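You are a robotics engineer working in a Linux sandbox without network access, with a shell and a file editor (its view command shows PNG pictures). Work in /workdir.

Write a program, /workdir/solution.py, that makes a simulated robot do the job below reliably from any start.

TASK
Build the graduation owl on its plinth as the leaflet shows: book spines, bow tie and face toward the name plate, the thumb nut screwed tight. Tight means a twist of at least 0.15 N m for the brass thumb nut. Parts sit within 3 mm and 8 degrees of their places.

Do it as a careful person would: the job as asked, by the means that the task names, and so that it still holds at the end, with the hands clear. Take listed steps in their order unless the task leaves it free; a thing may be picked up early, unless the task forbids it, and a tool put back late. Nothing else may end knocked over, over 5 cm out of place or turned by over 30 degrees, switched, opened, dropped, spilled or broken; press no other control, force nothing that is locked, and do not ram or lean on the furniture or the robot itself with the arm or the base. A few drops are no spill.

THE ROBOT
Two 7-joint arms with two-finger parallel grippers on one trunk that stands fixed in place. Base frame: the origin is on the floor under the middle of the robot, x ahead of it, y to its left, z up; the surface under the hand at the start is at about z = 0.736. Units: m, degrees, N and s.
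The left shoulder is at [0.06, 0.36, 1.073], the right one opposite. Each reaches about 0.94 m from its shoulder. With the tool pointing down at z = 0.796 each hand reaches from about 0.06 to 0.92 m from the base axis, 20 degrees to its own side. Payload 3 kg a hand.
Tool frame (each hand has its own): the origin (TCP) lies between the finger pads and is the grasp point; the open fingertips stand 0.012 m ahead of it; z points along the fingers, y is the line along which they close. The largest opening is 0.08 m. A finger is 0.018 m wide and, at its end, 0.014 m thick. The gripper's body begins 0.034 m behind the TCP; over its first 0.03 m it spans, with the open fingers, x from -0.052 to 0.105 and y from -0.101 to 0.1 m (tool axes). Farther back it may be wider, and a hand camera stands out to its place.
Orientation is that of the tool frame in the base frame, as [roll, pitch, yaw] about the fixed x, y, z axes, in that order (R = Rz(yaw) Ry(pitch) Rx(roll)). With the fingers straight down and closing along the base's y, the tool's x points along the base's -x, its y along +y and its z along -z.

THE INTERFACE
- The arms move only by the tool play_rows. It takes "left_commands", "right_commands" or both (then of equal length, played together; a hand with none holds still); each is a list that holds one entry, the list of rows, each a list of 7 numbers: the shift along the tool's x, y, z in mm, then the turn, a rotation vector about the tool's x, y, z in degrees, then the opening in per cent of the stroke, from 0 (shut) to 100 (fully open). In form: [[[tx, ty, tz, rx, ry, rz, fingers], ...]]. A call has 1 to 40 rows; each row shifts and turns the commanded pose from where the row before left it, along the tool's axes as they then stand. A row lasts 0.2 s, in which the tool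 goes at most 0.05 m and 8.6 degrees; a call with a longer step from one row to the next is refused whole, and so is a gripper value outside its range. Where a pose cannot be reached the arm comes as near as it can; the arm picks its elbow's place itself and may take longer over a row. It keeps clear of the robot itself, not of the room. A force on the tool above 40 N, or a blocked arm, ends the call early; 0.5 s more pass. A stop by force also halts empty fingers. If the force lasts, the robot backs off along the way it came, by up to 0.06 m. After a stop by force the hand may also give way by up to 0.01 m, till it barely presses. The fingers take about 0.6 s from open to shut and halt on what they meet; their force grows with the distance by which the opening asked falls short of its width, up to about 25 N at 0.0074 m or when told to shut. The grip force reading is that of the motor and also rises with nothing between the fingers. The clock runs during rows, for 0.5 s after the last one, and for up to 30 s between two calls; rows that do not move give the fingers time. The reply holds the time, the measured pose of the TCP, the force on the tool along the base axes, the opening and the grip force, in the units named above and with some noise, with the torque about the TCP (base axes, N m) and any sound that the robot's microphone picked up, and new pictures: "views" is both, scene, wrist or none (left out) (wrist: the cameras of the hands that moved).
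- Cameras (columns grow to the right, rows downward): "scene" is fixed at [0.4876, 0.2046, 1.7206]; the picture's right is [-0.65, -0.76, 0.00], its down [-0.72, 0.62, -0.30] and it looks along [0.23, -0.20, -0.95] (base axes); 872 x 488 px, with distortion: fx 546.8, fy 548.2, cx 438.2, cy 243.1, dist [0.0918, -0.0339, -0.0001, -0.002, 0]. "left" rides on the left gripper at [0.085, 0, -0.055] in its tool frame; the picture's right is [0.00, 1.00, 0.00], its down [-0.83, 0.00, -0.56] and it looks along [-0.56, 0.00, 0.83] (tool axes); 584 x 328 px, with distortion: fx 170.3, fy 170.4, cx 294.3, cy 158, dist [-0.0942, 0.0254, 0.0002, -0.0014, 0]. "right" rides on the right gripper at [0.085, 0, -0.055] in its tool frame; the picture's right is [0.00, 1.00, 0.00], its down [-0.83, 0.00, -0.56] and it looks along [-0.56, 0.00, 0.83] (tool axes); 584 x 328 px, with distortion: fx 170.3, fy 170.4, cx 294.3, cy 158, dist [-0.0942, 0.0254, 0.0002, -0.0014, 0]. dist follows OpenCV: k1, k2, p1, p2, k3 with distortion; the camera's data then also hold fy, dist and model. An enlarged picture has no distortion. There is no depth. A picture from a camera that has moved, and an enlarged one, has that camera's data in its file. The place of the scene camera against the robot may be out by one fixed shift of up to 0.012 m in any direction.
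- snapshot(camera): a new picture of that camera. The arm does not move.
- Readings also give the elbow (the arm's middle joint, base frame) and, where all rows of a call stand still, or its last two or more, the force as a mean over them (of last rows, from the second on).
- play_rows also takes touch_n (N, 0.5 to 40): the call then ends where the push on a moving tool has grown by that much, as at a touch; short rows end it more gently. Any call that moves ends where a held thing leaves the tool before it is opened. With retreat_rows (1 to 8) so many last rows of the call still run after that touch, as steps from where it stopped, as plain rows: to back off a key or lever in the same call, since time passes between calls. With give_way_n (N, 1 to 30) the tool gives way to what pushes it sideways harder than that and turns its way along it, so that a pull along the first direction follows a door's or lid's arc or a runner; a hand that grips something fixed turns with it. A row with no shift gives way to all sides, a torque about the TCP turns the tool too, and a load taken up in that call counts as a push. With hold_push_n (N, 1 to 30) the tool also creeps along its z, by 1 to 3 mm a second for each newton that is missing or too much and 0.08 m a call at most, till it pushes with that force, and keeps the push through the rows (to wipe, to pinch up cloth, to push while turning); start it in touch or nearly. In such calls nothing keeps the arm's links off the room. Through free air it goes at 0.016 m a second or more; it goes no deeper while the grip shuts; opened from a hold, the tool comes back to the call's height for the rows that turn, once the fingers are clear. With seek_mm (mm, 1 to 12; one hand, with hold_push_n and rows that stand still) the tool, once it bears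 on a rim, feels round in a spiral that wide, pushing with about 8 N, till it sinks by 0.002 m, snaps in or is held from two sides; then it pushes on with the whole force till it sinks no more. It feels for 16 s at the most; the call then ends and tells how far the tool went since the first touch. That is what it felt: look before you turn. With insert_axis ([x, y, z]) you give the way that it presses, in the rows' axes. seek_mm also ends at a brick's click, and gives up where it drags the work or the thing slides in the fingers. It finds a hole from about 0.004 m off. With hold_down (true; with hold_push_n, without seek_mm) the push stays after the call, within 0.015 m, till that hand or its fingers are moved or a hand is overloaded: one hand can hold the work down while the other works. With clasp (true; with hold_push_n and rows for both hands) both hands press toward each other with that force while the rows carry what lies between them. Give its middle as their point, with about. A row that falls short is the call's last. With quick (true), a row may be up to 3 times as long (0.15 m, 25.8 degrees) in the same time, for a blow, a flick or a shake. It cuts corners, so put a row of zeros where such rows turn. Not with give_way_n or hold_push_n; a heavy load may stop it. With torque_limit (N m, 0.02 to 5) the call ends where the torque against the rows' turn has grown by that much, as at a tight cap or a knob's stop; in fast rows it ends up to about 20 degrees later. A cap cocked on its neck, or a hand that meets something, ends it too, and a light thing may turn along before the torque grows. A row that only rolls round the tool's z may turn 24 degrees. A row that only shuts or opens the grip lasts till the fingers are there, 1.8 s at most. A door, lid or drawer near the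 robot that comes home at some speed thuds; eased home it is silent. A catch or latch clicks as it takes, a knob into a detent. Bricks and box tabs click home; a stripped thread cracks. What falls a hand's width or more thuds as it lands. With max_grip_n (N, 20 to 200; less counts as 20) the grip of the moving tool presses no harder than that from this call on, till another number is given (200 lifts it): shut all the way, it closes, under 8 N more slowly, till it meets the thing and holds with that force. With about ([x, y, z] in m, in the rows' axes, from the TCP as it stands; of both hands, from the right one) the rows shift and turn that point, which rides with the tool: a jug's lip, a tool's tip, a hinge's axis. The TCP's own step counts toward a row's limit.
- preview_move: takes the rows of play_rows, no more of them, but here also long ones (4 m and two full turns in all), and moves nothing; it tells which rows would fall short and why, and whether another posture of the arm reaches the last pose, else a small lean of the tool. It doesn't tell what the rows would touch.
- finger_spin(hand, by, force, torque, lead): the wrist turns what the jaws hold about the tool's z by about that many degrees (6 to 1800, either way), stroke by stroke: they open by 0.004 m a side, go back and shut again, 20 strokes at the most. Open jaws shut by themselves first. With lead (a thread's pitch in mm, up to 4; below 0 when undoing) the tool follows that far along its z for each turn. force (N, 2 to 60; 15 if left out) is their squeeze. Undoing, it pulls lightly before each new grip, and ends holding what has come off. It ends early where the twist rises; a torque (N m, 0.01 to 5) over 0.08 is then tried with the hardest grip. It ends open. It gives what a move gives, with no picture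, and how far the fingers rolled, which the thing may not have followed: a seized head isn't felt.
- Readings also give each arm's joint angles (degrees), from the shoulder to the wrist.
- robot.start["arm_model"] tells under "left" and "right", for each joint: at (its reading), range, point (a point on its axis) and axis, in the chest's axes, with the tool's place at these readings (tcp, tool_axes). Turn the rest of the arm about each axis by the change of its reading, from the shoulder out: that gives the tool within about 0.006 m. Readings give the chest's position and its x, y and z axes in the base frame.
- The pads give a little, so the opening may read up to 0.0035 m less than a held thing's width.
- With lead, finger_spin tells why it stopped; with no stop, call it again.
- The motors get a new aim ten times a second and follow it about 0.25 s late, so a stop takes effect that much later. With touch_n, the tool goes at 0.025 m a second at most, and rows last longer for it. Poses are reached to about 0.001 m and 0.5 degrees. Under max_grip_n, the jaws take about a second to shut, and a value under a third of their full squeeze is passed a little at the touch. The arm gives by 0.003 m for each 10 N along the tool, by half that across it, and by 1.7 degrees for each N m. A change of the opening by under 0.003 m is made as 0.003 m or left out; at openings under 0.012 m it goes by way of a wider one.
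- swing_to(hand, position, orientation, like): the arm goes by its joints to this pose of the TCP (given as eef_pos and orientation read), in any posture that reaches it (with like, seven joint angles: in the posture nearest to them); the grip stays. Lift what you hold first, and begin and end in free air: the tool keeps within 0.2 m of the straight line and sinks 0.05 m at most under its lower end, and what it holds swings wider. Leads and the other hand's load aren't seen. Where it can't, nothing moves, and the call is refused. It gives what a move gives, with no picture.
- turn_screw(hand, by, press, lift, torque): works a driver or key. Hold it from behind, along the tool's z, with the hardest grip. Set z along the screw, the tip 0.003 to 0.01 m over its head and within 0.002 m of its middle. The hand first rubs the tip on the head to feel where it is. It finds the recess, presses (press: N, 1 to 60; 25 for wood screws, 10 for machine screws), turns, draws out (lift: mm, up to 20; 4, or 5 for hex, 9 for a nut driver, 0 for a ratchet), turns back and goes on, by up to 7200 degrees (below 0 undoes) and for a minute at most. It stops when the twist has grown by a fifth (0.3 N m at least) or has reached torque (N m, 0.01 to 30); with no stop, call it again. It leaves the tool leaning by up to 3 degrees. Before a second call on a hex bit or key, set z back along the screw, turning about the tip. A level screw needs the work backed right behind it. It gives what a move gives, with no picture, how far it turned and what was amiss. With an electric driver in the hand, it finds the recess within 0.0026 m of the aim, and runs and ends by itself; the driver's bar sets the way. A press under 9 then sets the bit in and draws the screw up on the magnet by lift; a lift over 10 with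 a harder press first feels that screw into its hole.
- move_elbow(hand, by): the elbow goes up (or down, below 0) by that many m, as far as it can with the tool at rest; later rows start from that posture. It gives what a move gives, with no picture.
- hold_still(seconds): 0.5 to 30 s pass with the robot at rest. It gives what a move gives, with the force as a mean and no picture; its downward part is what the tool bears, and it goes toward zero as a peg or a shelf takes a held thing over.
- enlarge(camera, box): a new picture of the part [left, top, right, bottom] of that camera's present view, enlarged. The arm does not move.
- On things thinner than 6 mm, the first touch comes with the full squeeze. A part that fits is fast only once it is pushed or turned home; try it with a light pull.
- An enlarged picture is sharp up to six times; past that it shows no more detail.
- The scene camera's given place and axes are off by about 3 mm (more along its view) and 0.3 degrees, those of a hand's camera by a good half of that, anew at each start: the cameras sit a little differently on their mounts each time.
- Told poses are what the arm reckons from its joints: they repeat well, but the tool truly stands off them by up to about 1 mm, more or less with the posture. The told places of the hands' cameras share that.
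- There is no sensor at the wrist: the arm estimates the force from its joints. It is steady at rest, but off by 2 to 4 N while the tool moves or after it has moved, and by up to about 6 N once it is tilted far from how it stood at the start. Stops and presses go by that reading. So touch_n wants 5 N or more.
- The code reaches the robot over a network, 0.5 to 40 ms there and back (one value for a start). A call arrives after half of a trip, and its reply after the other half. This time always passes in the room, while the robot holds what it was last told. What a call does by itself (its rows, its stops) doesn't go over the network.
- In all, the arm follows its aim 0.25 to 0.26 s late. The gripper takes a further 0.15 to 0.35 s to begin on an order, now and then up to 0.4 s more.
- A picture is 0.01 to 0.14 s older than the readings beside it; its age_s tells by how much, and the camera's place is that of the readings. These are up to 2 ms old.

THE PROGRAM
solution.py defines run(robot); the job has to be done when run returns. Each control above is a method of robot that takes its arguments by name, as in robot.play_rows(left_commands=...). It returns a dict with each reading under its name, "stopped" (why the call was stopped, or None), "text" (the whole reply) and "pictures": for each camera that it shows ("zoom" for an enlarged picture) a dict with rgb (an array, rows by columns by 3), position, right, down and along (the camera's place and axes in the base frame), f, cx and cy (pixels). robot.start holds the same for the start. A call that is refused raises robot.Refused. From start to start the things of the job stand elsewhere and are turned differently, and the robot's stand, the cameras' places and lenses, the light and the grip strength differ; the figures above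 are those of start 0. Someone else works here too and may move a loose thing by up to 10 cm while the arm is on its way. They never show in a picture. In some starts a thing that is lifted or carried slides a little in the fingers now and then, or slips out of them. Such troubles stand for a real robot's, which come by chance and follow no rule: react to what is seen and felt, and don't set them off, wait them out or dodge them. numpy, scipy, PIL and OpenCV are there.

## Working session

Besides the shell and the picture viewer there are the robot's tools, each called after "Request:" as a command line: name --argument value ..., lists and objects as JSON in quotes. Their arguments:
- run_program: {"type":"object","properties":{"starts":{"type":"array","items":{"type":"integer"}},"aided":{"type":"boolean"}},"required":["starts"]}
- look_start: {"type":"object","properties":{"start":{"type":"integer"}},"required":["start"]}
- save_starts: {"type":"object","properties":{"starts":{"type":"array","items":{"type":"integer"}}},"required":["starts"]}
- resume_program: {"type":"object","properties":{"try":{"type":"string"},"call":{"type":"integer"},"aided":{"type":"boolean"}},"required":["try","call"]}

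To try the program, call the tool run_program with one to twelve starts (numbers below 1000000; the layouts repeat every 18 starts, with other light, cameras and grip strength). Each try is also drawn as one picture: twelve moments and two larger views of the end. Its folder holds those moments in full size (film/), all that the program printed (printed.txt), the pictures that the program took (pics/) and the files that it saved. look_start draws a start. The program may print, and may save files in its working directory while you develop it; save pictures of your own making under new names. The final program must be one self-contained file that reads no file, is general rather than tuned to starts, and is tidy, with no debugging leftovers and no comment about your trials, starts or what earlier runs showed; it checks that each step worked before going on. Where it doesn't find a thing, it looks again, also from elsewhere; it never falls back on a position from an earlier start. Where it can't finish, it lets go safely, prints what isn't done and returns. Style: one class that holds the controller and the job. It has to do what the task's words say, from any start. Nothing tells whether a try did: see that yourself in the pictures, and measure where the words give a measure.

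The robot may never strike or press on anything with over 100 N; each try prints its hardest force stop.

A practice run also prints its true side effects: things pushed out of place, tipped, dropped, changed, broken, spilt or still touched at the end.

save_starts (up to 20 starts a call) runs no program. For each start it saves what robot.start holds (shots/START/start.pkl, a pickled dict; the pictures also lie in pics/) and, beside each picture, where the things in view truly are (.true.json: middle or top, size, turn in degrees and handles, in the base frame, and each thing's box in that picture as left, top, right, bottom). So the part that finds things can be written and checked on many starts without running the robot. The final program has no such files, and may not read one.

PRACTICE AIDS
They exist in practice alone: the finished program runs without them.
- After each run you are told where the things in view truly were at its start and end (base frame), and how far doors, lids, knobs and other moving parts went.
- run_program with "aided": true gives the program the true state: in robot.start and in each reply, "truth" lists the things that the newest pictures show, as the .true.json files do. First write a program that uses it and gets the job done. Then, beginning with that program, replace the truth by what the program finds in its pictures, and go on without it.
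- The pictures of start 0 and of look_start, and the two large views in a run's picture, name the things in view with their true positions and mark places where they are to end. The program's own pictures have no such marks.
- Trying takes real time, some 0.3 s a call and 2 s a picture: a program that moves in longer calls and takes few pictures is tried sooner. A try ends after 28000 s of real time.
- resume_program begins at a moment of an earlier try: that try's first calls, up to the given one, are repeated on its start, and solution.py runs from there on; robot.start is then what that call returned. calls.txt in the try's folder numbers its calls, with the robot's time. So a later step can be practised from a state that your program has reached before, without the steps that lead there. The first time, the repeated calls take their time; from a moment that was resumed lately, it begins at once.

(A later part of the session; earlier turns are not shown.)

```bash
cd /workdir && sed -n 288,440p src/f_job.py
```

```text
        for form, pose in self.things("leaflet", *doubtful):
            self.wall = max(self.wall, placed(pose, form.corners)[:, 1].max() + 0.23 * (pose[2, 3] < self.table.z + 0.05))

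    def hidden(self, hand, tool, points, *but):
        """The share of some points that a hand's camera would not see from a pose of its tool."""
        arm = self.arms[hand]
        things = [(fingers_shape(round(self.opening(hand))), tool), *self.things(*but, self.held and self.held.name)]
        if self.held:
            things.append((SHAPES[self.held.name], tool @ self.held.pose))
        eye, pixels = (tool @ arm.mount)[:3, 3], self.pixels(hand, tool, points)
        outside = ((pixels < 10) | (pixels > np.array(arm.picture["rgb"].shape[1::-1]) - 10)).any(1)
        return (outside | (cast(things, eye, points - eye)[0] < 0.99)).mean()

    def look_at(self, name, bearing, dip=45):
        """A close view of a thing, as nearly as can be from a bearing in its own axes or the opposite one."""
        form, pose = SHAPES[name], self.known[name]
        points, middle = placed(pose, form.corners), placed(pose, form.middle[None])[0]
        wanted, options = (level(pose) @ turn(Z, bearing))[:3, 1], []
        for hand in [self.held.hand] if self.held else HANDS:
            arm = self.arms[hand]
            back = shift(*-placed(arm.mount, np.array([(0, -0.2, 1)]) * (0.12 + 1.3 * form.radius))[0])
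            tools = np.array([shift(*middle) @ turn(Z, yaw) @ DOWN @ turn(Y, dip - 67) @ back for yaw in range(0, 360, 15)])
            tools = tools[np.isfinite(self.effort(hand, tools))]
            for tool, height in zip(tools, self.headroom(hand, tools, 20 * MM)):
                rise = height - tool[2, 3]
                tool = shift(z=rise) @ tool
                options.append((self.effort(hand, tool) + 4 * abs(tool[:3, 1] @ wanted) + 30 * rise
                                + 10 * self.hidden(hand, tool, points, name, *self.built)
                                + 3 * gap(tool, arm.aim)[0] + gap(tool, arm.aim)[1] / 100, hand, tool))
        cost, hand, tool = min(options, key=lambda option: option[0], default=(np.inf, None, None))
        if not np.isfinite(cost):
            return []
        self.travel(hand, tool)
        return [self.close_up(hand, name, PALETTE)]

    def examine(self, name):
        """Measures a thing from two sides, and forgets it if it is not there."""
        views = self.look_at(name, 30) + self.look_at(name, -30)
        if not views:
            return
        form, pose = SHAPES[name], self.known[name]
        guesses = [pose @ turn(Z, yaw) for yaw in (-20, 0, 20)]
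        if "wing" in name:
            guesses += turned_about(name, placed(pose, form.solids[0].corners).mean(0)[:2], self.table.z, RESTS[name])
        quality, pose = locate(name, guesses, views, self.things(name), 6 * MM)
        if quality < FOUND:
            del self.known[name]
            return
        self.note(name, settle(name, pose, self.table.z))

    def measure(self, name, views, slack=(4, 4, 1, 0.5, 0.5, 10), turns=(0,)):
        """Measures a thing near its known place."""
        form, others = SHAPES[name], self.things(name)
        starts = [self.known[name] @ turn(Z, yaw) for yaw in turns]
        quality, pose = max((grade(form, start, views, others, slack) for start in starts), key=lambda pair: pair[0])
        if quality < SURE:
            start = sweep(form, starts, views, 10 * MM, others)[0][1]
            quality, pose = max((quality, pose), grade(form, start, views, others, slack), key=lambda pair: pair[0])
        if quality < FOUND:
            raise RuntimeError(f"the {name} is not where it was")
        self.note(name, pose)

    def check_surroundings(self, hand, point):
        """Makes sure that the loose things round a point have not been moved."""
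        view = self.overview(hand, sharp=False)
        for name in set(self.known) - {"leaflet", *self.built, *self.suspects}:
            form, pose, others = SHAPES[name], self.known[name], self.things(name)
            score, area = colour_score(form, pose, view, box(1, 1, 0)[::2] * 2 * MM, others)
            if norm(pose[:3, 3] - point) < 0.22 and area > form.radius ** 2 / 3 and score.max() < -0.3 * area:
                if grade(form, pose, [self.close_up(hand, name)], others, (3, 3, 1, 1, 1, 5))[0] < FOUND / 2:
                    self.suspects.add(name)
                    raise RuntimeError(f"the {name} is not where it was")

    def check_grasp(self, view=None):
        """Measures the thing in the hand. Tells whether it has stayed put since the last look."""
        held = self.held
        if self.opening(held.hand) < 0.5 * held.width:
            raise RuntimeError(f"the {held.name} is not in the hand")
        form, tool, others = SHAPES[held.name], self.tool(held.hand), self.things(held.name)
        views = [view or self.close_up(held.hand, held.name)]

        def attempt(start, slack):
            quality, pose = grade(form, tool @ start, views, others, slack, 3 * MM, tool)
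            return quality, inv(tool) @ pose

        quality, pose = attempt(held.prior, (1, 1, 1, 1.5, 3, 2))
        if quality < held.quality - 0.15 or not near(pose, held.prior, 1.5 * MM, 3):
            sinks = [shift(*-tool[2, :3] * depth * MM) for depth in (0, 4, 8)]
            starts = [pose] + [sink @ turn(Y, angle) @ held.prior for sink in sinks for angle in (-24, -12, 0, 12, 24)]
            loose, slid = max((attempt(start, (4, 1, 4, 4, 12, 4)) for start in starts), key=lambda pair: pair[0])
            if loose > quality + 0.05:
                quality, pose, held.prior = loose, slid, slid
        if quality < FOUND - 0.15:
            raise RuntimeError(f"the {held.name} has turned in the hand")
        steady = near(pose, held.pose, 1.2 * MM, 2.5)
        held.pose, held.quality, self.known[held.name] = pose, quality, tool @ pose
        return steady

    def sight(self, over, name, marks):
        """Measures a thing from two places beside a pose of the loaded hand, with the same turn of
        the hand, and then takes the hand there. Each of the marks is a set of points to zoom in on."""
        hand, views, rays = self.held.hand, [], []
        tool, spot = over @ inv(self.held.pose), placed(self.known[name], marks[0])
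        tools = np.array([shift(*move * MM) @ tool for move in lathe([(35, 15), (60, 15), (85, 25), (60, 50)], 12)])
        tools[:, 2, 3] = self.headroom(hand, tools)
        eyes = (tools @ self.arms[hand].mount)[:, :3, 3] - spot.mean(0)
        costs = (self.effort(hand, tools) + 20 * norm(eyes, axis=1)
                 + [15 * self.hidden(hand, option, spot, name) for option in tools])
        for _ in range(2):
            best = np.argmin(costs + sum(12 * np.maximum(0.7 - norm(unit(eyes) - ray, axis=1), 0) for ray in rays))
            rays.append(unit(eyes[best]))
            self.travel(hand, tools[best])
            for mark in marks:
                views.append(self.zoom(hand, placed(self.known[name], mark)))
                views[-1].screens.append((SHAPES[self.held.name], self.known[self.held.name]))
        self.measure(name, views, (3, 3, 2, 0.2, 0.2, 4))
        self.check_grasp()
        return views

    # ------------------------------------------------------------ planning

    def elbow_room(self, hand, tool, width, cloud):
        """What it costs to have the hand at a pose among other things, and how wide it may open there."""
        for cost, extra, margin in ((0, 14, 7), (2, 11, 4), (5, 8, 1.5)):
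            if rise_needed(self.arm_at(hand, tool, width + extra), cloud, self.table.z - margin * MM, margin * MM) <= 0:
                return cost, width + extra
        return np.inf, width + extra

    def fall(self, hand, tool, width, cloud):
        """How far above a pose the hand has to stop and let go."""
        return max(0, *(rise_needed(self.arm_at(hand, tool, opening), cloud, self.table.z, MM)
                        for opening in (width, width + 12)))

    def free_spots(self, name, count):
        """Well spread places on the bare table with room for a thing."""
        own = widen(relief([(SHAPES[name], self.known[name])]), 8 * MM) > 0
        taken = relief(self.things(name)) > 0
        room = ndimage.distance_transform_edt((self.table.bare | own & (not self.held)) & ~taken) * CELL
        merit = np.minimum(room, 0.09) - 0.25 * abs(GRID[..., 0] - 0.66) - 0.08 * abs(GRID[..., 1])
        merit[room < SHAPES[name].radius + 6 * MM] = -np.inf
        spots = []
        while len(spots) < count and np.isfinite(merit.max()):
            spots.append(GRID[np.unravel_index(merit.argmax(), merit.shape)])
            merit[norm(GRID - spots[-1], axis=-1) < 0.08] = -np.inf
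        return spots

    def stops(self, name):
        """Places where a part may be put down to be gripped anew, and what each costs."""
        if "wing" in name:
            prices = [9, 3, 2, 5, 5]
            hooks = [self.known["stand"] @ at(0, -30, 58) @ hook for hook in HOOKS if "stand" in self.known]
        else:
            prices, hooks = [0] + [3] * (8 if self.known[name][2, 2] < 0.9 else 0), []
```

```bash
cd /workdir && cat src/a_geom.py src/b_view.py
```

```text
"""Builds the graduation owl on its plinth.

Every thing is a union of painted convex solids. The hand cameras find the things by
their colours and measure them by their edges; a planner picks grips, with regrips where
they are needed; each part is measured in the hand, set down and checked in its place.
Poses are 4 x 4 matrices in metres; shapes are written in millimetres, angles in degrees.
"""
import itertools
from contextlib import suppress
from functools import lru_cache
from types import SimpleNamespace as Record

import cv2
import numpy as np
from numpy.linalg import inv, norm
from scipy import ndimage
from scipy.spatial import ConvexHull
from scipy.spatial.transform import Rotation

MM = 1e-3
X, Y, Z = np.eye(3)
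HANDS = ("left", "right")
POST, SLOT = 197, 17  # height of the post; a wing's slot from the body's middle
TAB, BRIDGE = -15.5, 43.6  # a wing's tab from its plate; height of the underside of its bridge

# Hue and its spread, least and most saturation, least and most brightness (the table's is 1).
COLOURS = {
    "red": (1, 9, 0.28, 1, 0.1, 9), "green": (136, 18, 0.16, 0.8, 0.1, 9),
    "blue": (213, 8, 0.28, 0.9, 0.1, 9), "pages": (40, 14, 0.12, 0.33, 0.15, 9),
    "indigo": (233, 10, 0.21, 0.6, 0.08, 9), "belly": (229, 14, 0.1, 0.24, 0.4, 9),
    "orange": (31, 7, 0.5, 0.9, 0.2, 9), "eye": (27, 16, 0.1, 0.5, 0.05, 9),
    "tan": (26, 6, 0.24, 0.55, 0.2, 9), "white": (40, 999, 0, 0.13, 0.6, 9),
    "black": (0, 999, 0, 0.22, 0.14, 0.58), "brass": (40, 8, 0.5, 1, 0.08, 9),
    "yellow": (43, 10, 0.48, 1, 0.2, 9), "brown": (20, 8, 0.17, 0.58, 0.12, 0.95),
    "plate": (41, 7, 0.35, 0.9, 0.12, 9), "wood": (31, 6, 0.28, 0.66, 0.3, 9),
    "paper": (30, 35, 0.025, 0.16, 0.85, 9), "pad": (0, 999, 0, 0.3, 0, 0.45),
    "steel": (0, 999, 0, 0.15, 0.45, 9), "table": (0, 999, 0, 0.1, 0.5, 9),
    "hole": (0, 1, 9, 9, 9, 9), "any": (0, 1, 9, 9, 9, 9),
}
PAINT = {name: number for number, name in enumerate(COLOURS)}
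PALETTE = np.array(list(COLOURS.values()), np.float32)
GLARE = PALETTE * np.float32([1, 1.4, 0.5, 1, 0.5, 1.6])  # the same, allowing for sheen and shade close up


# ---------------------------------------------------------------- poses

def shift(x=0.0, y=0.0, z=0.0):
    pose = np.eye(4)
    pose[:3, 3] = x, y, z
    return pose


def at(x=0.0, y=0.0, z=0.0):
    """A shift in millimetres."""
    return shift(x * MM, y * MM, z * MM)


def turn(axis, degrees=1.0):
    pose = np.eye(4)
    pose[:3, :3] = cv2.Rodrigues(np.radians(degrees) * np.asarray(axis, float))[0]
    return pose


def rotvec(pose):
    return Rotation.from_matrix(pose[..., :3, :3]).as_rotvec(degrees=True)


def gap(a, b):
    """Distance and angle between two poses."""
    cosine = ((a[..., :3, :3] * b[..., :3, :3]).sum((-1, -2)) - 1) / 2
    return (norm(a[..., :3, 3] - b[..., :3, 3], axis=-1),
            np.degrees(np.arccos(np.clip(cosine, -1, 1))))


def near(a, b, distance, degrees):
    way, angle = gap(a, b)
    return (way < distance) & (angle < degrees)


def blend(a, b, share):
    pose = a @ turn(rotvec(inv(a) @ b), share)
    pose[:3, 3] += share * (b[:3, 3] - a[:3, 3])
    return pose


def placed(pose, points):
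    return points @ np.swapaxes(pose[..., :3, :3], -1, -2) + pose[..., None, :3, 3]


def unit(vectors):
    return vectors / (norm(vectors, axis=-1, keepdims=True) + 1e-12)


def dot(a, b):
    return (a * b).sum(-1)


def level(pose):
    """The nearest upright pose."""
    return shift(*pose[:3, 3]) @ turn(Z, np.degrees(np.arctan2(pose[1, 0], pose[0, 0])))


# ---------------------------------------------------------------- shapes

def box(x, y, z):
    """Corners of a box; each side is a half width or a (low, high) pair."""
    return np.array(list(itertools.product(*[s if np.ndim(s) else (-s, s) for s in (x, y, z)])), float)


def lathe(profile, sides=24):
    """Points of a solid of revolution about z, from (radius, height) pairs."""
    angles = np.arange(sides) * 2 * np.pi / sides
    return np.array([(r * np.cos(a), r * np.sin(a), z) for r, z in profile for a in angles])


def solid(paint, points, pitch=1.5):
    """A convex solid: its planes, points all over its skin and, every pitch (0: none), a point on
    its edges with the edge's direction and the normals of the faces that meet there."""
    points = np.asarray(points, float) * MM
    hull = ConvexHull(points)
    faces, rim = hull.equations, []
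    for face, (corners, neighbours) in enumerate(zip(hull.simplices, hull.neighbors)):
        for k, other in enumerate(neighbours):
            if pitch and other > face and faces[face, :3] @ faces[other, :3] < 0.9999:
                a, b = points[np.delete(corners, k)]
                count = int(round(norm(b - a) / (pitch * MM)))
                rim += [(a + (b - a) * (i + 0.5) / count, unit(b - a), faces[face, :3], faces[other, :3])
                        for i in range(count)]
    skin, spacing = [], np.clip(np.ptp(points, axis=0).max() / 25, 2.5 * MM, 7 * MM)
    for corners in points[hull.simplices]:
        count = int(norm(corners - np.roll(corners, 1, 0), axis=1).max() / spacing) + 1
        i, j = np.tril_indices(count + 1)
        skin.append(np.c_[count - i, i - j, j] @ corners / count)
    planes = faces[np.unique(faces.round(5) + 0.0, axis=0, return_index=True)[1]]
    return Record(paint=PAINT[paint], corners=points[hull.vertices], planes=planes,
                  rim=np.reshape(rim, (-1, 4, 3)), skin=np.vstack(skin), volume=hull.volume)


def shape(*solids):
    corners = np.vstack([s.corners for s in solids])
    middle = (corners.min(0) + corners.max(0)) / 2
    return Record(solids=solids, corners=corners[ConvexHull(corners).vertices], middle=middle,
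                  radius=norm(corners - middle, axis=1).max(),
                  planes=np.vstack([s.planes for s in solids]).astype(np.float32),
                  ends=np.cumsum([0] + [len(s.planes) for s in solids]),
                  rim=np.vstack([s.rim for s in solids]), skin=np.vstack([s.skin for s in solids]))


def bore(height):
    """The square hole for the post, drawn as a plug."""
    return solid("hole", box(5.33, 5.33, (-0.05, height + 0.05)), 0.7)


def book_shape(paint, x, y):
    return shape(solid(paint, box(x, y, (14, 16))), solid(paint, box(x, y, (0, 2)), 4),
                 solid(paint, box(x, (-y, 2.7 - y), (2, 14))),
                 solid("pages", box(x - 1.5, (2.7 - y, y - 1.5), (2, 14)), 0), bore(16))


def body_shape():
    profile = [(20.5, 0), (24.9, 7), (26.8, 16), (27.5, 26), (26.3, 40), (23.1, 52)]
    radii, heights = np.transpose(profile)
    x, z = (lathe([(1, 0), (0.7, 0), (0.35, 0)], 16)[:, :2] * (18.8, 21.6) + (0, 26)).T
    belly = np.c_[x, -np.sqrt((np.interp(z, heights, radii) + 0.7) ** 2 - x ** 2), z]
    return shape(solid("indigo", lathe(profile, 32), 2), solid("belly", belly, 4), bore(52),
                 *[solid("orange", box(4.5, (-27, -18), (0, 5)) + 8.5 * side * X, 0) for side in (1, -1)],
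                 *[solid("hole", box(1.8, 5.3, (50, 52.05)) + SLOT * side * X, 0.7) for side in (1, -1)])


def head_shape():
    profile = [(19, 0), (25.2, 6), (27.4, 14), (27.5, 24), (26, 33), (20.1, 40)]
    eye = lathe([(11.5, -21), (11.5, -28.3)], 16)[:, [0, 2, 1]] + 22 * Z
    return shape(solid("indigo", lathe(profile, 32), 2), bore(40),
                 *[solid("eye", placed(turn(Z, 24 * side), eye), 3) for side in (1, -1)],
                 solid("orange", [(-4, -26, 15), (4, -26, 15), (0, -26, 8), (0, -34, 12)], 0))


def wing_shape():
    half = np.array([(2.1, 0.2), (11.9, 10.4), (17.9, 29.4), (13.5, 44.6), (10.5, 46.5)])
    outline = np.vstack([half, half * (-1, 1)])
    bevel = (outline - (0, 23)) * (0.953, 0.964) + (0, 23)
    plate = [(side * x, y, z) for side in (1, -1) for x, edge in ((2.6, outline), (3.4, bevel)) for y, z in edge]
    tab = np.vstack([box(1.5, 5, (32.6, BRIDGE)), box(0.9, 4.4, (29.5, 29.5))]) + TAB * X
    return shape(solid("tan", plate, 1), solid("tan", box((TAB - 1.5, -3.4), 5, (BRIDGE, 46.3)), 0.7),
                 solid("tan", tab, 0.7))


def collar_shape():
    loop = np.vstack([box((2.9, 2.9), (-27.5, -23.7), (3.9, 8.1)), box((14, 14), (-27.5, -23.7), (0, 12))])
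    return shape(solid("red", box(2.9, (-28.4, -13.3), (3.4, 8.6))), bore(12),
                 solid("white", lathe([(13.6, 0), (13.6, 12)], 32)),
                 *[solid("red", loop * (side, 1, 1)) for side in (1, -1)])


def board_shape():
    return shape(solid("black", box(27.9, 27.9, (12, 16))), solid("black", lathe([(18.5, 0), (18.5, 12)]), 3),
                 bore(16))


def tassel_shape():
    return shape(solid("brass", lathe([(10.4, 0), (10.4, 6)]), 1),
                 solid("any", lathe([(3.5, -0.05), (3.5, 6.05)], 16), 1),
                 solid("yellow", lathe([(2, 10), (2, 43)], 12)[:, [2, 1, 0]] + 3 * Z),
                 solid("yellow", lathe([(3, -5), (5.1, 3), (1.5, 5.5)], 12) + 46.5 * X, 3),
                 solid("yellow", lathe([(5.1, -26), (5.5, -9), (3, -5)], 12) + 46.5 * X, 3))


def plinth_shape():
    return shape(solid("brown", box(54.7, 42.1, (0, 14)), 3), solid("plate", box(30, (-43, -42), (1.5, 12)), 0),
                 solid("any", box(5, 5, (14, 176)), 3),
                 solid("any", np.vstack([box(5, 5, (176, 176)), box(2.8, 2.8, (180, 180))]), 1),
                 solid("brass", lathe([(2.95, 180), (2.95, 195.6), (2, POST)], 16), 0.7))


def stand_shape():
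    towers = [np.array((SLOT * side, -30, 0)) for side in (1, -1)]
    return shape(solid("wood", box(37.3, 64.6, (0, 8.5)), 3), solid("wood", box(22.5, (-41.8, -18.2), (8.5, 40)), 3),
                 solid("wood", lathe([(8.9, 8.5), (8.9, 46)], 16) + (-20, 35, 0), 3),
                 *[solid("wood", box(5.95, 9.4, (40, 58)) + tower, 1) for tower in towers],
                 *[solid("any", box(2.9, 6.3, (57, 58.05)) + tower, 1) for tower in towers])


def leaflet_shape():
    return shape(solid("paper", np.vstack([box(210, (0, 2), (0, 0)), box(210, (112, 114), (265, 265))]), 6))


@lru_cache(None)
def hand_shape(opening):
    """The gripper with its camera in the tool's axes, for an opening in millimetres."""
    y = opening / 2
    pad = box(9.5, (y, y + 14.5), (-6.5, 12))
    finger = np.vstack([box(10.5, (y + 8, y + 16), (-6, -6)), box(10.5, (y + 12, y + 26), (-34, -22))])
    pieces = [piece * (1, side, 1) for piece in (pad, finger) for side in (1, -1)] + [
        np.vstack([box(18, 102, (-34, -34)), box(29, 106, (-111, -100))]), box((-52, -28), 17, (-82, -46)),
        [(x, s, -z) for x, z in ((75, 63), (96, 51.5), (111, 70), (91, 83)) for s in (-14, 14)],
        np.vstack([box((25, 25), 6, (-104, -91)), box((80, 80), 6, (-82, -71))]),
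        lathe([(46, -111), (46, -250)], 12), box(22, (-95, -40), (-150, -112))]
    return shape(*[solid("any", piece, 0) for piece in pieces])


@lru_cache(None)
def fingers_shape(opening):
    """As much of the gripper as its own camera sees."""
    return shape(*hand_shape(opening).solids[:5])


def pad_shape(opening):
    """The faces of the two fingertips that the hand's camera sees, by which it is calibrated."""
    y = opening / 2
    form = shape(*[solid(paint, box((0, 9.8), (y + a, y + b), (-6.4, 9.1)) * (1, side, 1), 0.5)
                   for side in (1, -1) for paint, a, b in (("pad", 0, 9.3), ("steel", 9.3, 14.2))])
    x, across, z = form.rim[:, 0].T / MM
    form.rim = form.rim[(x > 9.7) & (abs(across) > y + 2) & (z > -5)]
    return form


def resting_poses(form):
    """The ways in which a shape can lie on a table at height zero, the upright one first."""
    matter = [s for s in form.solids if s.paint < PAINT["hole"]]
    centre = np.average([s.corners.mean(0) for s in matter], 0, [s.volume for s in matter])
    faces = ConvexHull(form.corners).equations
    height = -(faces @ np.r_[centre, 1])
    feet = centre + faces[:, :3] * height[:, None]
    stable = (feet @ faces[:, :3].T + faces[:, 3]).max(1) < 1e-6
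    downs = [-Z]
    for down in faces[stable][np.argsort(height[stable]), :3]:
        if max(np.dot(downs, down)) < 0.9:
            downs.append(down)
    poses = [turn(unit(np.cross(down, -Z) + 1e-6 * Y), np.degrees(np.arccos(-down[2]))) for down in downs]
    return [shift(z=-placed(pose, form.corners)[:, 2].min()) @ pose for pose in poses]


def cast(things, origin, rays):
    """Casts rays at (shape, pose) pairs: how far each gets, in its own length, and the paint
    (-1: nothing) and the normal that it meets."""
    reach = np.full(len(rays), np.inf)
    paint, normal = np.full(len(rays), -1), np.zeros((len(rays), 3))
    for form, pose in things:
        start, ways = (origin - pose[:3, 3]) @ pose[:3, :3], rays @ pose[:3, :3]
        along = unit(ways) @ (form.middle - start)
        close = np.flatnonzero(norm(form.middle - start) ** 2 - along ** 2 < form.radius ** 2)
        if not len(close):
            continue
        slope = form.planes[:, :3] @ ways[close].T.astype(np.float32) + np.float32(1e-12)
        meet = -(form.planes @ np.r_[start, 1]).astype(np.float32)[:, None] / slope
        enter, leave = np.where(slope < 0, meet, 0), np.where(slope < 0, np.inf, meet)
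        for piece, a, b in zip(form.solids, form.ends, form.ends[1:]):
            first = enter[a:b].max(0)
            hit = np.flatnonzero((first > 0) & (first < leave[a:b].min(0)) & (first < reach[close]))
            reach[close[hit]], paint[close[hit]] = first[hit], piece.paint
            normal[close[hit]] = piece.planes[enter[a:b, hit].argmax(0), :3] @ pose[:3, :3].T
    return reach, paint, normal


SHAPES = {
    "leaflet": leaflet_shape(), "plinth": plinth_shape(), "stand": stand_shape(),
    "red book": book_shape("red", 42, 27.9), "green book": book_shape("green", 38, 26.9),
    "blue book": book_shape("blue", 34, 25.9), "body": body_shape(), "head": head_shape(),
    "mortarboard": board_shape(), "tassel": tassel_shape(),
    "nut": shape(solid("brass", lathe([(12.45, 0), (12.45, 10.9), (8.95, 14.9)]), 1)),
    "collar": collar_shape(), "wing": wing_shape(),
}
SHAPES["second wing"] = SHAPES["wing"]
FIXTURES = ("leaflet", "plinth", "stand")
RESTS = {name: [np.eye(4)] if name in FIXTURES else resting_poses(form) for name, form in SHAPES.items()}
LOOK_ALIKE = {"plinth": 180, "red book": 180, "green book": 180, "blue book": 180, "body": 180, "head": 90}
SYMMETRY = {"mortarboard": 90, "nut": 15}
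PEG = at(-20, 35, 46)  # the tassel's place on the stand

CELL = 2.5 * MM
GRID = np.dstack(np.mgrid[0.35:1.15:CELL, -0.65:0.8:CELL])
FOUND, SURE = 0.75, 1.05  # grades of a fit


# ---------------------------------------------------------------- pictures

def lens(picture, rays):
    """Pixels of a camera's whole, distorted picture for rays in the camera's axes."""
    x, y = rays[..., 0] / rays[..., 2], rays[..., 1] / rays[..., 2]
    k1, k2, p1, p2, k3 = picture.get("dist", np.zeros(5))
    r2 = x * x + y * y
    radial = 1 + r2 * (k1 + r2 * (k2 + r2 * k3))
    x, y = (x * radial + 2 * p1 * x * y + p2 * (r2 + 2 * x * x),
            y * radial + 2 * p2 * x * y + p1 * (r2 + 2 * y * y))
    return np.stack([picture["f"] * x + picture["cx"], picture.get("fy", picture["f"]) * y + picture["cy"]], -1)


def sample(image, pixels):
    """Values of an image at an array of pixel positions; zero outside of it."""
    grid = pixels.reshape(-1, pixels.shape[-2], 2).astype(np.float32)
    return cv2.remap(image, grid, None, cv2.INTER_LINEAR).reshape(pixels.shape[:-1] + image.shape[2:])


def panorama(whole, tiles=()):
    """A camera's whole picture without distortion, sharpened by enlarged tiles of it."""
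    f = 360 if tiles else 170
    size, centre = (int(3.9 * f), int(1.75 * f)), np.array([1.95, 0.98]) * f
    v, u = np.mgrid[:size[1], :size[0]].astype(np.float32)
    rays = np.stack([u - centre[0], v - centre[1], np.full_like(u, f)], -1).astype(np.float32)
    plain = sample(whole["rgb"], lens(whole, rays)).astype(np.float32)
    total, weight = plain * 1e-3, np.full(u.shape, 1e-3, np.float32)
    for tile in tiles:
        scale = f / tile["f"]
        warp = np.c_[np.eye(2) * scale, centre - scale * np.array([tile["cx"], tile["cy"]])]
        rgb = cv2.warpAffine(tile["rgb"], warp, size, borderMode=cv2.BORDER_REPLICATE)
        share = cv2.warpAffine(np.outer(*map(np.bartlett, tile["rgb"].shape[:2])).astype(np.float32), warp, size)
        fair = (share[::4, ::4] > 0) & (rgb[::4, ::4].max(-1) < 245)
        if fair.any():
            gain = np.median((plain[::4, ::4][fair] + 1) / (rgb[::4, ::4][fair] + np.float32(1)), axis=0)
            total += rgb * (share[..., None] * gain)
            weight += share
    return dict(whole, rgb=total / weight[..., None], f=f, cx=centre[0], cy=centre[1])


def make_view(picture, offset=0.0, screens=(), tint=None, palette=PALETTE):
    """A picture without distortion, scaled so that the grey of the table is 1. offset corrects the
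    camera's place, screens are (shape, pose) pairs in front of it, tint is its usual colour cast."""
    rgb = np.asarray(picture["rgb"], np.float32)
    some = cv2.blur(rgb, (3, 3))[::4, ::4].reshape(-1, 3) + 1
    chroma = np.log(some[:, ::2] / some[:, 1:2])
    usable = (some.min(1) > 45) & (some.max(1) < 250)
    windows = (0.25, 0.15, 0.1, 0.06, 0.06) if tint is None else (0.08, 0.06)
    tint, grey = np.array([-0.03, 0.03]) if tint is None else tint, 190
    for window in windows:
        plain = usable & (norm(chroma - tint, axis=1) < window)
        if plain.mean() > 0.03:
            tint, grey = np.median(chroma[plain], axis=0), np.median(some[plain, 1])
    white = np.float32(grey * np.exp([tint[0], 0, tint[1]]))
    return Record(rgb=rgb / white, tint=tint, position=np.add(picture["position"], offset), f=picture["f"],
                  axes=np.array([picture[k] for k in ("right", "down", "along")]),
                  centre=np.array([picture["cx"], picture["cy"]]), size=np.array(rgb.shape[1::-1]),
                  screens=list(screens), palette=palette, maps={})


def project(view, points):
    local = (points - view.position) @ view.axes.T
    return local[..., :2] / np.maximum(local[..., 2:], 1e-3) * view.f + view.centre


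def rays_at(view, pixels):
    return np.c_[(pixels - view.centre) / view.f, np.ones(len(pixels))] @ view.axes


def within(view, pixels, margin=1):
    return ((pixels > margin) & (pixels < view.size - 1 - margin)).all(-1)
```

```bash
cd /workdir && cat src/c_see.py src/d_find.py; cat tmp/ed.py tmp/case.py; cat solution.py
```

```text
def likeness(rgb, limits):
    """How well colours agree with a paint's limits, from 0 to 1."""
    hue, saturation, value = np.moveaxis(cv2.cvtColor(rgb, cv2.COLOR_RGB2HSV), -1, 0)
    middle, spread, pale, rich, dark, bright = np.moveaxis(limits, -1, 0)
    slack = np.minimum.reduce([1.2 - abs((hue - middle + 180) % 360 - 180) / spread,
                               (saturation - pale) / (0.01 + 0.25 * pale) + (pale == 0),
                               (rich - saturation) / (0.03 + 0.12 * rich) + (rich == 1),
                               (value - dark) / (0.03 + 0.2 * dark), (bright - value) / (0.2 * bright)])
    return np.clip(0.5 + slack, 0, 1)


def paint_map(view, paint):
    if paint not in view.maps:
        view.maps[paint] = likeness(view.rgb, view.palette[paint])
    return view.maps[paint]


def unscreened(view):
    """1 where a view shows the room, 0 where it shows nothing or the robot's own hand."""
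    if "open" not in view.maps:
        mask = (view.rgb.max(-1) > 0).astype(np.uint8)
        for form, pose in view.screens:
            for piece in form.solids:
                outline = np.clip(project(view, placed(pose, piece.corners)), -1e4, 1e4)
                cv2.fillConvexPoly(mask, cv2.convexHull(outline.astype(np.int32)), 0)
        view.maps["open"] = cv2.erode(mask, np.ones((5, 5))).astype(np.float32)
    return view.maps["open"]


# ---------------------------------------------------------------- finding and measuring

def colour_score(form, pose, view, moves=np.zeros((1, 3)), others=(), cells=26):
    """Compares a shape's paints with a view, at each of some small moves. Gives the area that
    agrees less the area that does not, for each move, and the area in sight."""
    middle = placed(pose, form.middle[None])
    depth = (middle[0] - view.position) @ view.axes[2]
    if depth < 0.03:
        return np.zeros(len(moves)), 0.0
    outline = np.clip(project(view, placed(pose, form.corners)), -0.2 * view.size, 1.2 * view.size)
    cell = max(np.sqrt(np.prod(np.ptp(outline, axis=0))) / cells, 0.7)
    low, high = outline.min(0) - 2.5 * cell, outline.max(0) + 3 * cell
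    pixels = np.stack(np.meshgrid(*[np.arange(a, b, cell) for a, b in zip(low, high)]), -1)
    rays = rays_at(view, pixels.reshape(-1, 2))
    reach, paint, _ = cast([(form, pose)], view.position, rays)
    clear = cast(others, view.position, rays)[0] >= reach
    paint, clear = paint.reshape(pixels.shape[:2]), clear.reshape(pixels.shape[:2])
    around = ndimage.binary_dilation(paint >= 0, iterations=3) & ~ndimage.binary_dilation(paint >= 0)
    slides = (project(view, middle + moves) - project(view, middle))[:, None]
    main, score, area = form.solids[0].paint, np.zeros(len(moves)), 0.0
    for colour in np.unique(paint):
        chosen = clear & (around if colour < 0 else paint == colour)
        if colour == PAINT["any"] or not chosen.any():
            continue
        spots = pixels[chosen] + slides
        seen = sample(unscreened(view), spots)
        if colour < 0:
            score -= (seen * sample(paint_map(view, main), spots)).sum(1) * (paint >= 0).sum() / around.sum()
            continue
        area += seen.sum(1).mean()
        if colour == PAINT["hole"]:
            score += 2 * (seen * (1 - 2 * sample(paint_map(view, main), spots))).sum(1)
        else:
            score += (seen * (2 * sample(paint_map(view, colour), spots) - 1)).sum(1)
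    size = (cell / view.f) ** 2 * depth ** 3 / norm(middle[0] - view.position)
    return score * size, area * size


def agreement(form, pose, views, others=(), cells=26):
    """colour_score summed over views."""
    pairs = [colour_score(form, pose, view, others=others, cells=cells) for view in views]
    return sum(score[0] for score, _ in pairs), sum(area for _, area in pairs) + 1e-9


def sweep(form, poses, views, span, others=()):
    """Slides each pose over the table to where the colours agree best; best first."""
    steps = np.linspace(-span, span, 11)
    moves = np.array([(x, y, 0) for x in steps for y in steps])
    found, areas = [], []
    for pose in poses:
        pairs = [colour_score(form, pose, view, moves, others, 18) for view in views]
        score = sum(s for s, _ in pairs)
        areas.append(sum(a for _, a in pairs))
        found.append((score.max(), shift(*moves[score.argmax()]) @ pose))
    return sorted(((s / (np.mean(areas) + 1e-9), p) for s, p in found), key=lambda pair: -pair[0])


def visible_edges(form, pose, view, others, most=350):
    """Points on those edges of a shape that a view should show, their normals in the picture
    and the paints on their two sides."""
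    points = placed(pose, form.rim[:, 0])
    along, first, second = (form.rim[:, k] @ pose[:3, :3].T for k in (1, 2, 3))
    rays = unit(points - view.position)
    a, b = dot(first, rays), dot(second, rays)
    shown = (a * b < 0) | ((dot(first, second) < 0.8) & (np.maximum(a, b) < -0.05))
    keep = np.flatnonzero(shown & within(view, project(view, points), 4))
    keep = keep[::len(keep) // most + 1]
    points, along = points[keep], along[keep]
    pixels = project(view, points)
    across = unit(project(view, points + along * MM) - pixels)[:, ::-1] * (1, -1)
    depth = (points - view.position) @ view.axes[2]
    aside = across * (view.f * MM / depth)[:, None]
    rays = rays_at(view, np.vstack([pixels - 0.25 * aside, pixels + 0.25 * aside, pixels]))
    reach, paint, normal = (np.split(v, 3) for v in cast([(form, pose)], view.position, rays))
    rays = rays_at(view, np.vstack([pixels - 1.2 * aside, pixels + 1.2 * aside]))
    front = np.minimum(*np.split(cast([*others, *view.screens], view.position, rays)[0], 2))
    step = abs(np.minimum(reach[0], 9) - np.minimum(reach[1], 9)) > 2.5 * MM
    keep = ((reach[2] > depth - 0.4 * MM) & (front > depth - 4 * MM)
            & ((paint[0] != paint[1]) | (dot(normal[0], normal[1]) < 0.9) | step))
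    return points[keep], across[keep], paint[0][keep], paint[1][keep]


def edge_marks(form, pose, view, others, reach):
    """Looks across each visible edge for steps in the picture. Gives, a row for each point:
    how the point moves with the pose, where the steps lie (both in pixels), how well each
    step suits the edge, the pixels to a metre and the error to expect in pixels."""
    points, across, before, after = visible_edges(form, pose, view, others)
    if len(points) < 6:
        return None
    local = (points - view.position) @ view.axes.T
    scale, pixels = view.f / local[:, 2], project(view, points)
    half = int(min(reach * np.median(scale), 60)) + 7
    line = pixels[:, None] + np.arange(-half, half + 1)[:, None] * across[:, None]
    sideways = across[:, None, ::-1] * (1, -1)
    rgb = sum(sample(view.rgb, line + k * sideways) for k in (-1.5, 0, 1.5)) / 3
    smooth = ndimage.gaussian_filter1d(rgb, 1.0, axis=1)
    slope = ndimage.gaussian_filter1d(rgb, 1.0, axis=1, order=1)
    steep, contrast = norm(slope, axis=-1), norm(slope / (smooth + 0.15), axis=-1)
    known = [((p >= 0) & (p < PAINT["hole"]))[:, None] for p in (before, after)]
    first, second = (likeness(rgb, view.palette[paint, None]) for paint in (before, after))
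    suits = ((0.25 + 0.75 * np.where(known[0], first, 1 - second)[:, :-6])
             * (0.25 + 0.75 * np.where(known[1], second, 1 - first)[:, 6:]))
    left, mid, right = steep[:, 2:-4], steep[:, 3:-3], steep[:, 4:-2]
    crisp = contrast[:, 3:-3] ** 2 / (contrast[:, 3:-3] ** 2 + 0.05 ** 2)
    worth = suits * crisp * (mid > left) * (mid >= right) * within(view, line[:, 3:-3], 3)
    where = np.arange(3 - half, half - 2) + np.clip((right - left) / (4 * mid - 2 * left - 2 * right + 1e-9), -1, 1)
    best = np.argsort(-worth, axis=1)[:, :4]
    push = scale[:, None] * np.c_[across, -dot(across, local[:, :2]) / local[:, 2]] @ view.axes
    lever = np.cross(points - placed(pose, form.middle[None]), push)
    noise = np.sqrt(0.8 ** 2 + (0.002 * view.f) ** 2 + (0.2 * MM * scale) ** 2)
    return np.c_[push, lever], np.take_along_axis(where, best, 1), np.take_along_axis(worth, best, 1), scale, noise


def fit(form, pose, views, slack, others=(), reach=4 * MM, frame=np.eye(4)):
    """Moves a shape till its edges lie on those of the views. slack is how far it is expected to
    be off: along (mm) and about (degrees) the frame's axes. Gives the pose and the share of
    the edges that were found."""
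    start, share, axes = pose, 0.0, np.kron(np.eye(2), frame[:3, :3])
    stiffness = axes / np.r_[np.multiply(slack[:3], MM), np.radians(slack[3:])] ** 2 @ axes.T
    for reach in (reach, max(reach / 2.5, 1.2 * MM), 0.8 * MM):
        marks = [m for m in (edge_marks(form, pose, view, others, reach) for view in views) if m]
        if not marks:
            return pose, 0.0
        rates, where, worth, scale, noise = (np.concatenate(column) for column in zip(*marks))
        middle = placed(pose, form.middle[None])[0]
        off = np.r_[middle - placed(start, form.middle[None])[0], np.radians(rotvec(pose @ inv(start)))]
        step = np.zeros(6)
        for width in np.geomspace(0.6 * reach, 0.1 * MM, 10):
            blur = np.hypot(noise, width * scale)
            odds = worth * np.exp(-0.5 * ((where - (rates @ step)[:, None]) / blur[:, None]) ** 2)
            total = odds.sum(1) + 1e-9
            weight = total / (total + 0.3) / (blur * noise) * min(1, 40 * len(marks) / len(scale))
            step = np.linalg.solve(rates.T * weight @ rates + stiffness,
                                   rates.T @ (weight * dot(odds, where) / total) - stiffness @ off)
        pose = shift(*(middle + step[:3])) @ turn(np.degrees(step[3:])) @ shift(*-middle) @ pose
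        share = odds.max(1).mean()
    return pose, share


def settle(name, pose, table):
    """The resting pose that a measured pose is close to, else that pose itself."""
    form = SHAPES[name]
    up = max((pose[:3, :3] @ rest[2, :3] for rest in RESTS[name]), key=lambda axis: axis[2])
    middle = placed(pose, form.middle[None])[0]
    flat = shift(*middle) @ turn(np.cross(up, Z), np.degrees(1)) @ shift(*-middle) @ pose
    over = placed(flat, form.corners)[:, 2].min() - table
    return shift(z=-over) @ flat if up[2] > 0.997 and abs(over) < 3 * MM else pose


def grade(form, pose, views, others, slack, reach=4 * MM, frame=np.eye(4)):
    """Fits a pose and rates it by its edges and its colours: about 1 to 1.7 for the real thing."""
    pose, share = fit(form, pose, views, slack, others, reach, frame)
    score, area = agreement(form, pose, views, others)
    return 1.5 * share + 0.6 * score / area, pose


def locate(name, guesses, views, others, span):
    """The best fit of a thing among rough guesses that may be off by span, and its grade."""
    form, tried, starts = SHAPES[name], [], []
    slack = (8, 8, 3, 12, 12, 20) if "wing" in name else (8, 8, 1, 1, 1, 20)
    ranked = sweep(form, guesses, views, span, others)
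    for score, pose in ranked:
        if len(tried) < 6 and score > max(ranked[0][0] - 0.3, -0.3) and not any(near(pose, p, 1, 20) for p in starts):
            starts.append(pose)
            tried.append(grade(form, pose, views, others, slack, max(5 * MM, form.radius / 16)))
    quality, pose = max(tried, key=lambda pair: pair[0], default=(-1, guesses[0]))
    if quality > 0.5 and name in LOOK_ALIKE:
        return grade(form, facing(name, pose, views, others)[0], views, others, slack)
    return quality, pose


def facing(name, pose, views, others):
    """Of the turns in which a thing looks much alike, the one that the views favour, and the
    area in square millimetres by which they do."""
    poses = [pose @ turn(Z, angle) for angle in range(0, 360, LOOK_ALIKE[name])]
    scores = [agreement(SHAPES[name], p, views, others, 70)[0] for p in poses]
    return poses[int(np.argmax(scores))], np.diff(sorted(scores))[-1] / MM ** 2


def ground_map(views, paint, height, stride=1):
    """For each view and each cell of the table, the likeness of a paint at that height, and
    whether the view shows the cell."""
    points = np.dstack([GRID[::stride, ::stride], np.full(GRID[::stride, ::stride].shape[:2], height)])
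    pixels = [project(view, points) for view in views]
    return (np.array([sample(paint_map(view, paint), p) for view, p in zip(views, pixels)]),
            np.array([sample(unscreened(view), p) for view, p in zip(views, pixels)]))


def consensus(views, paint, height, stride=1):
    like, seen = ground_map(views, paint, height, stride)
    return ((like * seen).sum(0) / np.maximum(seen.sum(0), min(2, len(views)))) ** 3


def table_height(views):
    """The height at which the views agree on the books, made exact by their edges."""
    books = [name for name in SHAPES if "book" in name]
    heights = np.arange(0.66, 0.84, 0.004)
    overlap = [sum(consensus(views, SHAPES[name].solids[0].paint, z, 2).sum() for name in books) for z in heights]
    rough, found = map_table(views, heights[np.argmax(overlap)] - 14 * MM), []
    for name in books:
        quality, pose = search(name, views, rough, {}, RESTS[name][:1])
        if quality > 0.5:
            quality, pose = grade(SHAPES[name], pose, views, (), (8, 8, 15, 0.2, 0.2, 5), 6 * MM)
            found += [pose[2, 3]] * bool(quality > FOUND)
    return float(np.median(found)) if found else None


def map_table(views, height):
    """The table's height and maps of it: what some view shows in its grey, what is bare table,
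    what is bulky or lies off the table, and what is covered but has table before and beside it."""
    like, seen = ground_map(views, PAINT["table"], height)
    clear = (like * seen).max(0)
    bulky = cv2.morphologyEx(np.uint8(clear < 0.5), cv2.MORPH_OPEN, np.ones((44, 44)))
    bulky = ndimage.binary_fill_holes(cv2.morphologyEx(bulky, cv2.MORPH_CLOSE, np.ones((44, 44))))
    patches = ndimage.label(widen(np.uint8(clear < 0.5), 12 * MM) == 0)[0]
    bare = widen(np.uint8(patches == 1 + np.bincount(patches.ravel(), minlength=2)[1:].argmax()), 12 * MM)
    covered = np.maximum.accumulate(bare, 0) & np.maximum.accumulate(bare[:, ::-1], 1)[:, ::-1] & ~bare
    return Record(z=height, clear=clear, bare=bare > 0, bulky=widen(np.uint8(bulky), 8 * MM) > 0,
                  covered=covered > 0)


def search(name, views, table, known, rests):
    """Looks for a thing all over the table, away from the known things."""
    form = SHAPES[name]
    seed = form.solids[0]
    centre = seed.corners.mean(0)
    radius = norm((seed.corners - centre)[:, :2], axis=1).max() / CELL
    like = consensus(views, seed.paint, table.z + np.median([placed(r, centre[None])[0, 2] for r in rests]))
    like[table.bulky] = 0
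    others = [(SHAPES[other], pose) for other, pose in known.items()]
    like[widen(relief(others, below=table.z + 20 * MM), 10 * MM) > 0] = 0
    y, x = np.ogrid[-40:41, -40:41]
    ring = (abs(np.hypot(x, y) - radius - 4) < 2).astype(np.float32)
    merit = (ndimage.gaussian_filter(like, 0.4 * radius) - cv2.filter2D(like, -1, ring / ring.sum())) \
        * cv2.filter2D(table.clear, -1, ring / ring.sum()) ** 2
    peaks = np.argwhere((merit == ndimage.maximum_filter(merit, 15)) & (merit > 0.02))
    best = (-1, None)
    for i, j in sorted(peaks, key=lambda peak: -merit[tuple(peak)])[:4]:
        closest = best_views(views, np.r_[GRID[i, j], table.z + 15 * MM])
        quality, pose = locate(name, turned_about(name, GRID[i, j], table.z, rests), closest, others, 11 * MM)
        middle = placed(pose, form.middle[None])
        if quality > best[0] and all(norm(placed(p, f.middle[None]) - middle) > 15 * MM for f, p in others):
            best = quality, pose
        if best[0] > SURE:
            break
    return best


def best_views(views, point, count=3):
    """The nearest views that show a point."""
    showing = [view for view in views if sample(unscreened(view), project(view, point + box(1, 1, 1) * 15 * MM)).mean() > 0.7]
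    return sorted(showing, key=lambda view: norm(view.position - point))[:count] or views[:1]


def turned_about(name, place, table, rests):
    """Poses of a thing in all its turns, with its main piece over a place on the table."""
    centre = SHAPES[name].solids[0].corners.mean(0)
    poses = [turn(Z, yaw) @ rest for rest in rests
             for yaw in range(0, SYMMETRY.get(name, 360) if abs(rest[2, 2]) > 0.99 else 360, 15)]
    return [shift(*(place - placed(pose, centre[None])[0, :2]), table) @ pose for pose in poses]


def find_leaflet(views, table):
    """The leaflet, from the near edges of paper-coloured areas that the views agree on."""
    paper = ndimage.uniform_filter(consensus(views, PAINT["paper"], table + 10 * MM) ** 0.3, (9, 130))
    rise = (paper - np.roll(paper, 9, axis=0)) * (GRID[..., 0] < 1.05)
    peaks = np.argwhere((rise == ndimage.maximum_filter(rise, 50)) & (rise > 0))
    found = [(-1, None)]
    for peak in sorted(map(tuple, peaks), key=lambda peak: -rise[peak])[:4]:
        guesses = [shift(*GRID[peak], table) @ turn(Z, yaw) for yaw in range(-110, -69, 4)]
        rough = sweep(SHAPES["leaflet"], guesses, views, 60 * MM)[0][1]
        found.append(locate("leaflet", [rough @ turn(Z, yaw) for yaw in (-4, -2, 0, 2, 4)], views, (), 20 * MM))
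    return max(found, key=lambda pair: pair[0])


def widen(heights, margin):
    size = 2 * int(round(margin / CELL)) + 1
    return cv2.dilate(heights, cv2.getStructuringElement(cv2.MORPH_ELLIPSE, (size, size)))


def relief(things, below=np.inf):
    """The height of (shape, pose) pairs over each cell of the table's grid; 0 where there is none."""
    heights = np.zeros(GRID.shape[:2], np.float32)
    pieces = [placed(pose, piece.corners) for form, pose in things for piece in form.solids]
    for corners in sorted(pieces, key=lambda c: c[:, 2].max()):
        if corners[:, 2].min() < below:
            cells = np.round((corners[:, 1::-1] - GRID[0, 0, ::-1]) / CELL * 16).astype(np.int32)
            cv2.fillConvexPoly(heights, cv2.convexHull(cells), float(corners[:, 2].max()), shift=4)
    return heights
import os
os.chdir('/workdir/src')
def sub(f,a,b):
    s=open(f).read(); assert a in s,(f,a); open(f,'w').write(s.replace(a,b))
def between(f,a,b,new):
    s=open(f).read(); i=s.index(a); j=s.index(b,i+1) if b else len(s); open(f,'w').write(s[:i]+new+s[j:])
def build(): os.system('sh /workdir/build.sh')
from data import *
import glob
def load(run):
    d=glob.glob(f'/workdir/runs/{run}*')[0]
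    D=pickle.load(open(d+'/cases.pkl','rb'));D['by']={c['k']:c for c in D['cases']};return D
def views(D,c):
    out=[]
    for i in c['views']:
        v=dict(D['views'][i]);v['rgb']=cv2.imdecode(v['rgb'],1).astype(np.float32)/160;v['maps']={}
        v['screens']=[(shape(*[solid('any',q*1000,0) for q in f]),p) for f,p in v['screens']]
        out.append(Record(**v))
    return out
def others(c,*but): return [(SHAPES[n],p) for n,p in c['known'].items() if n!=c['name'] and n not in but]
def builder(c,left=.33):
    st=pickle.load(open('/workdir/shots/0/start.pkl','rb'))
    b=OwlBuilder(Record(start=st));b.reading=dict(st);b.known=dict(c['known']);b.built=dict(c['built']);b.held=c['held'] and Record(**c['held'])
    for h in HANDS:
        a=b.arms[h];a.picture=st['pictures'][h];cam=np.eye(4);cam[:3]=np.transpose([a.picture[k] for k in ("right","down","along","position")]);a.mount=inv(b.tool(h))@cam
        b.reading[h+'_eef_pos']=c['tools'][h][:3,3];b.reading[h+'_orientation']=Rotation.from_matrix(c['tools'][h][:3,:3]).as_euler('xyz',degrees=True);a.aim=b.tool(h)
    if b.held: b.reading[b.held.hand+'_opening']=b.held.width/1000;b.arms[b.held.hand].jaws=0
    b.table=Record(z=c['z'],left=left,bare=(GRID[...,0]>.52)&(GRID[...,0]<.95)&(abs(GRID[...,1])<.33))
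    return b
import sys; sys.path.insert(0,'/workdir')
import dev
from dev import *
def job(d):
    h='left'
    def rep(w):
        r=d.reading;d.robot.snapshot(camera='scene');T=d.robot.truth
        d.log(w,fmt(d.tool(h)),'F',r[h+'_ft_force'],'M',r[h+'_wrist_torque'],'op',r[h+'_opening'],[(n,T[n][0]['centre'],T[n][0]['yaw']) for n in('plinth','tassel','nut') if n in T],round(time.time()-d.t0))
    rep('start')
    d.reading=d.robot.finger_spin(hand=h,by=1080,force=15,torque=0.06,lead=1);rep('spin')
    d.arms[h].aim=d.tool(h);d.arms[h].jaws=d.opening(h)
    q7=d.reading[h+'_joint angles'][6]
    d.follow(h,[d.tool(h)@turn(Z,-20)]);rep('back');d.log(q7,d.reading[h+'_joint angles'][6])
    d.follow(h,[d.tool(h)@turn(Z,5)]);rep('forth')
    d.set_jaws(h,0);rep('shut')
    d.follow(h,[],hold_push_n=10);d.follow(h,[],hold_push_n=10);rep('push')
    for i in range(8):
        d.reading=d.robot.play_rows(left_commands=[[[0,0,0,0,0,2,0]]*5+[[0,0,0,0,0,0,0]]*2],hold_push_n=10,torque_limit=0.3);rep('turn')
        if d.reading['stopped'] or abs(d.reading[h+'_wrist_torque'][2])>.33: break
    d.reading=d.robot.play_rows(left_commands=[[[0,0,0,0,0,0,45]]*2]);rep('open')
def run(robot): dev.run(robot,job,'/workdir/runs/015_start9/state391.pkl')
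```

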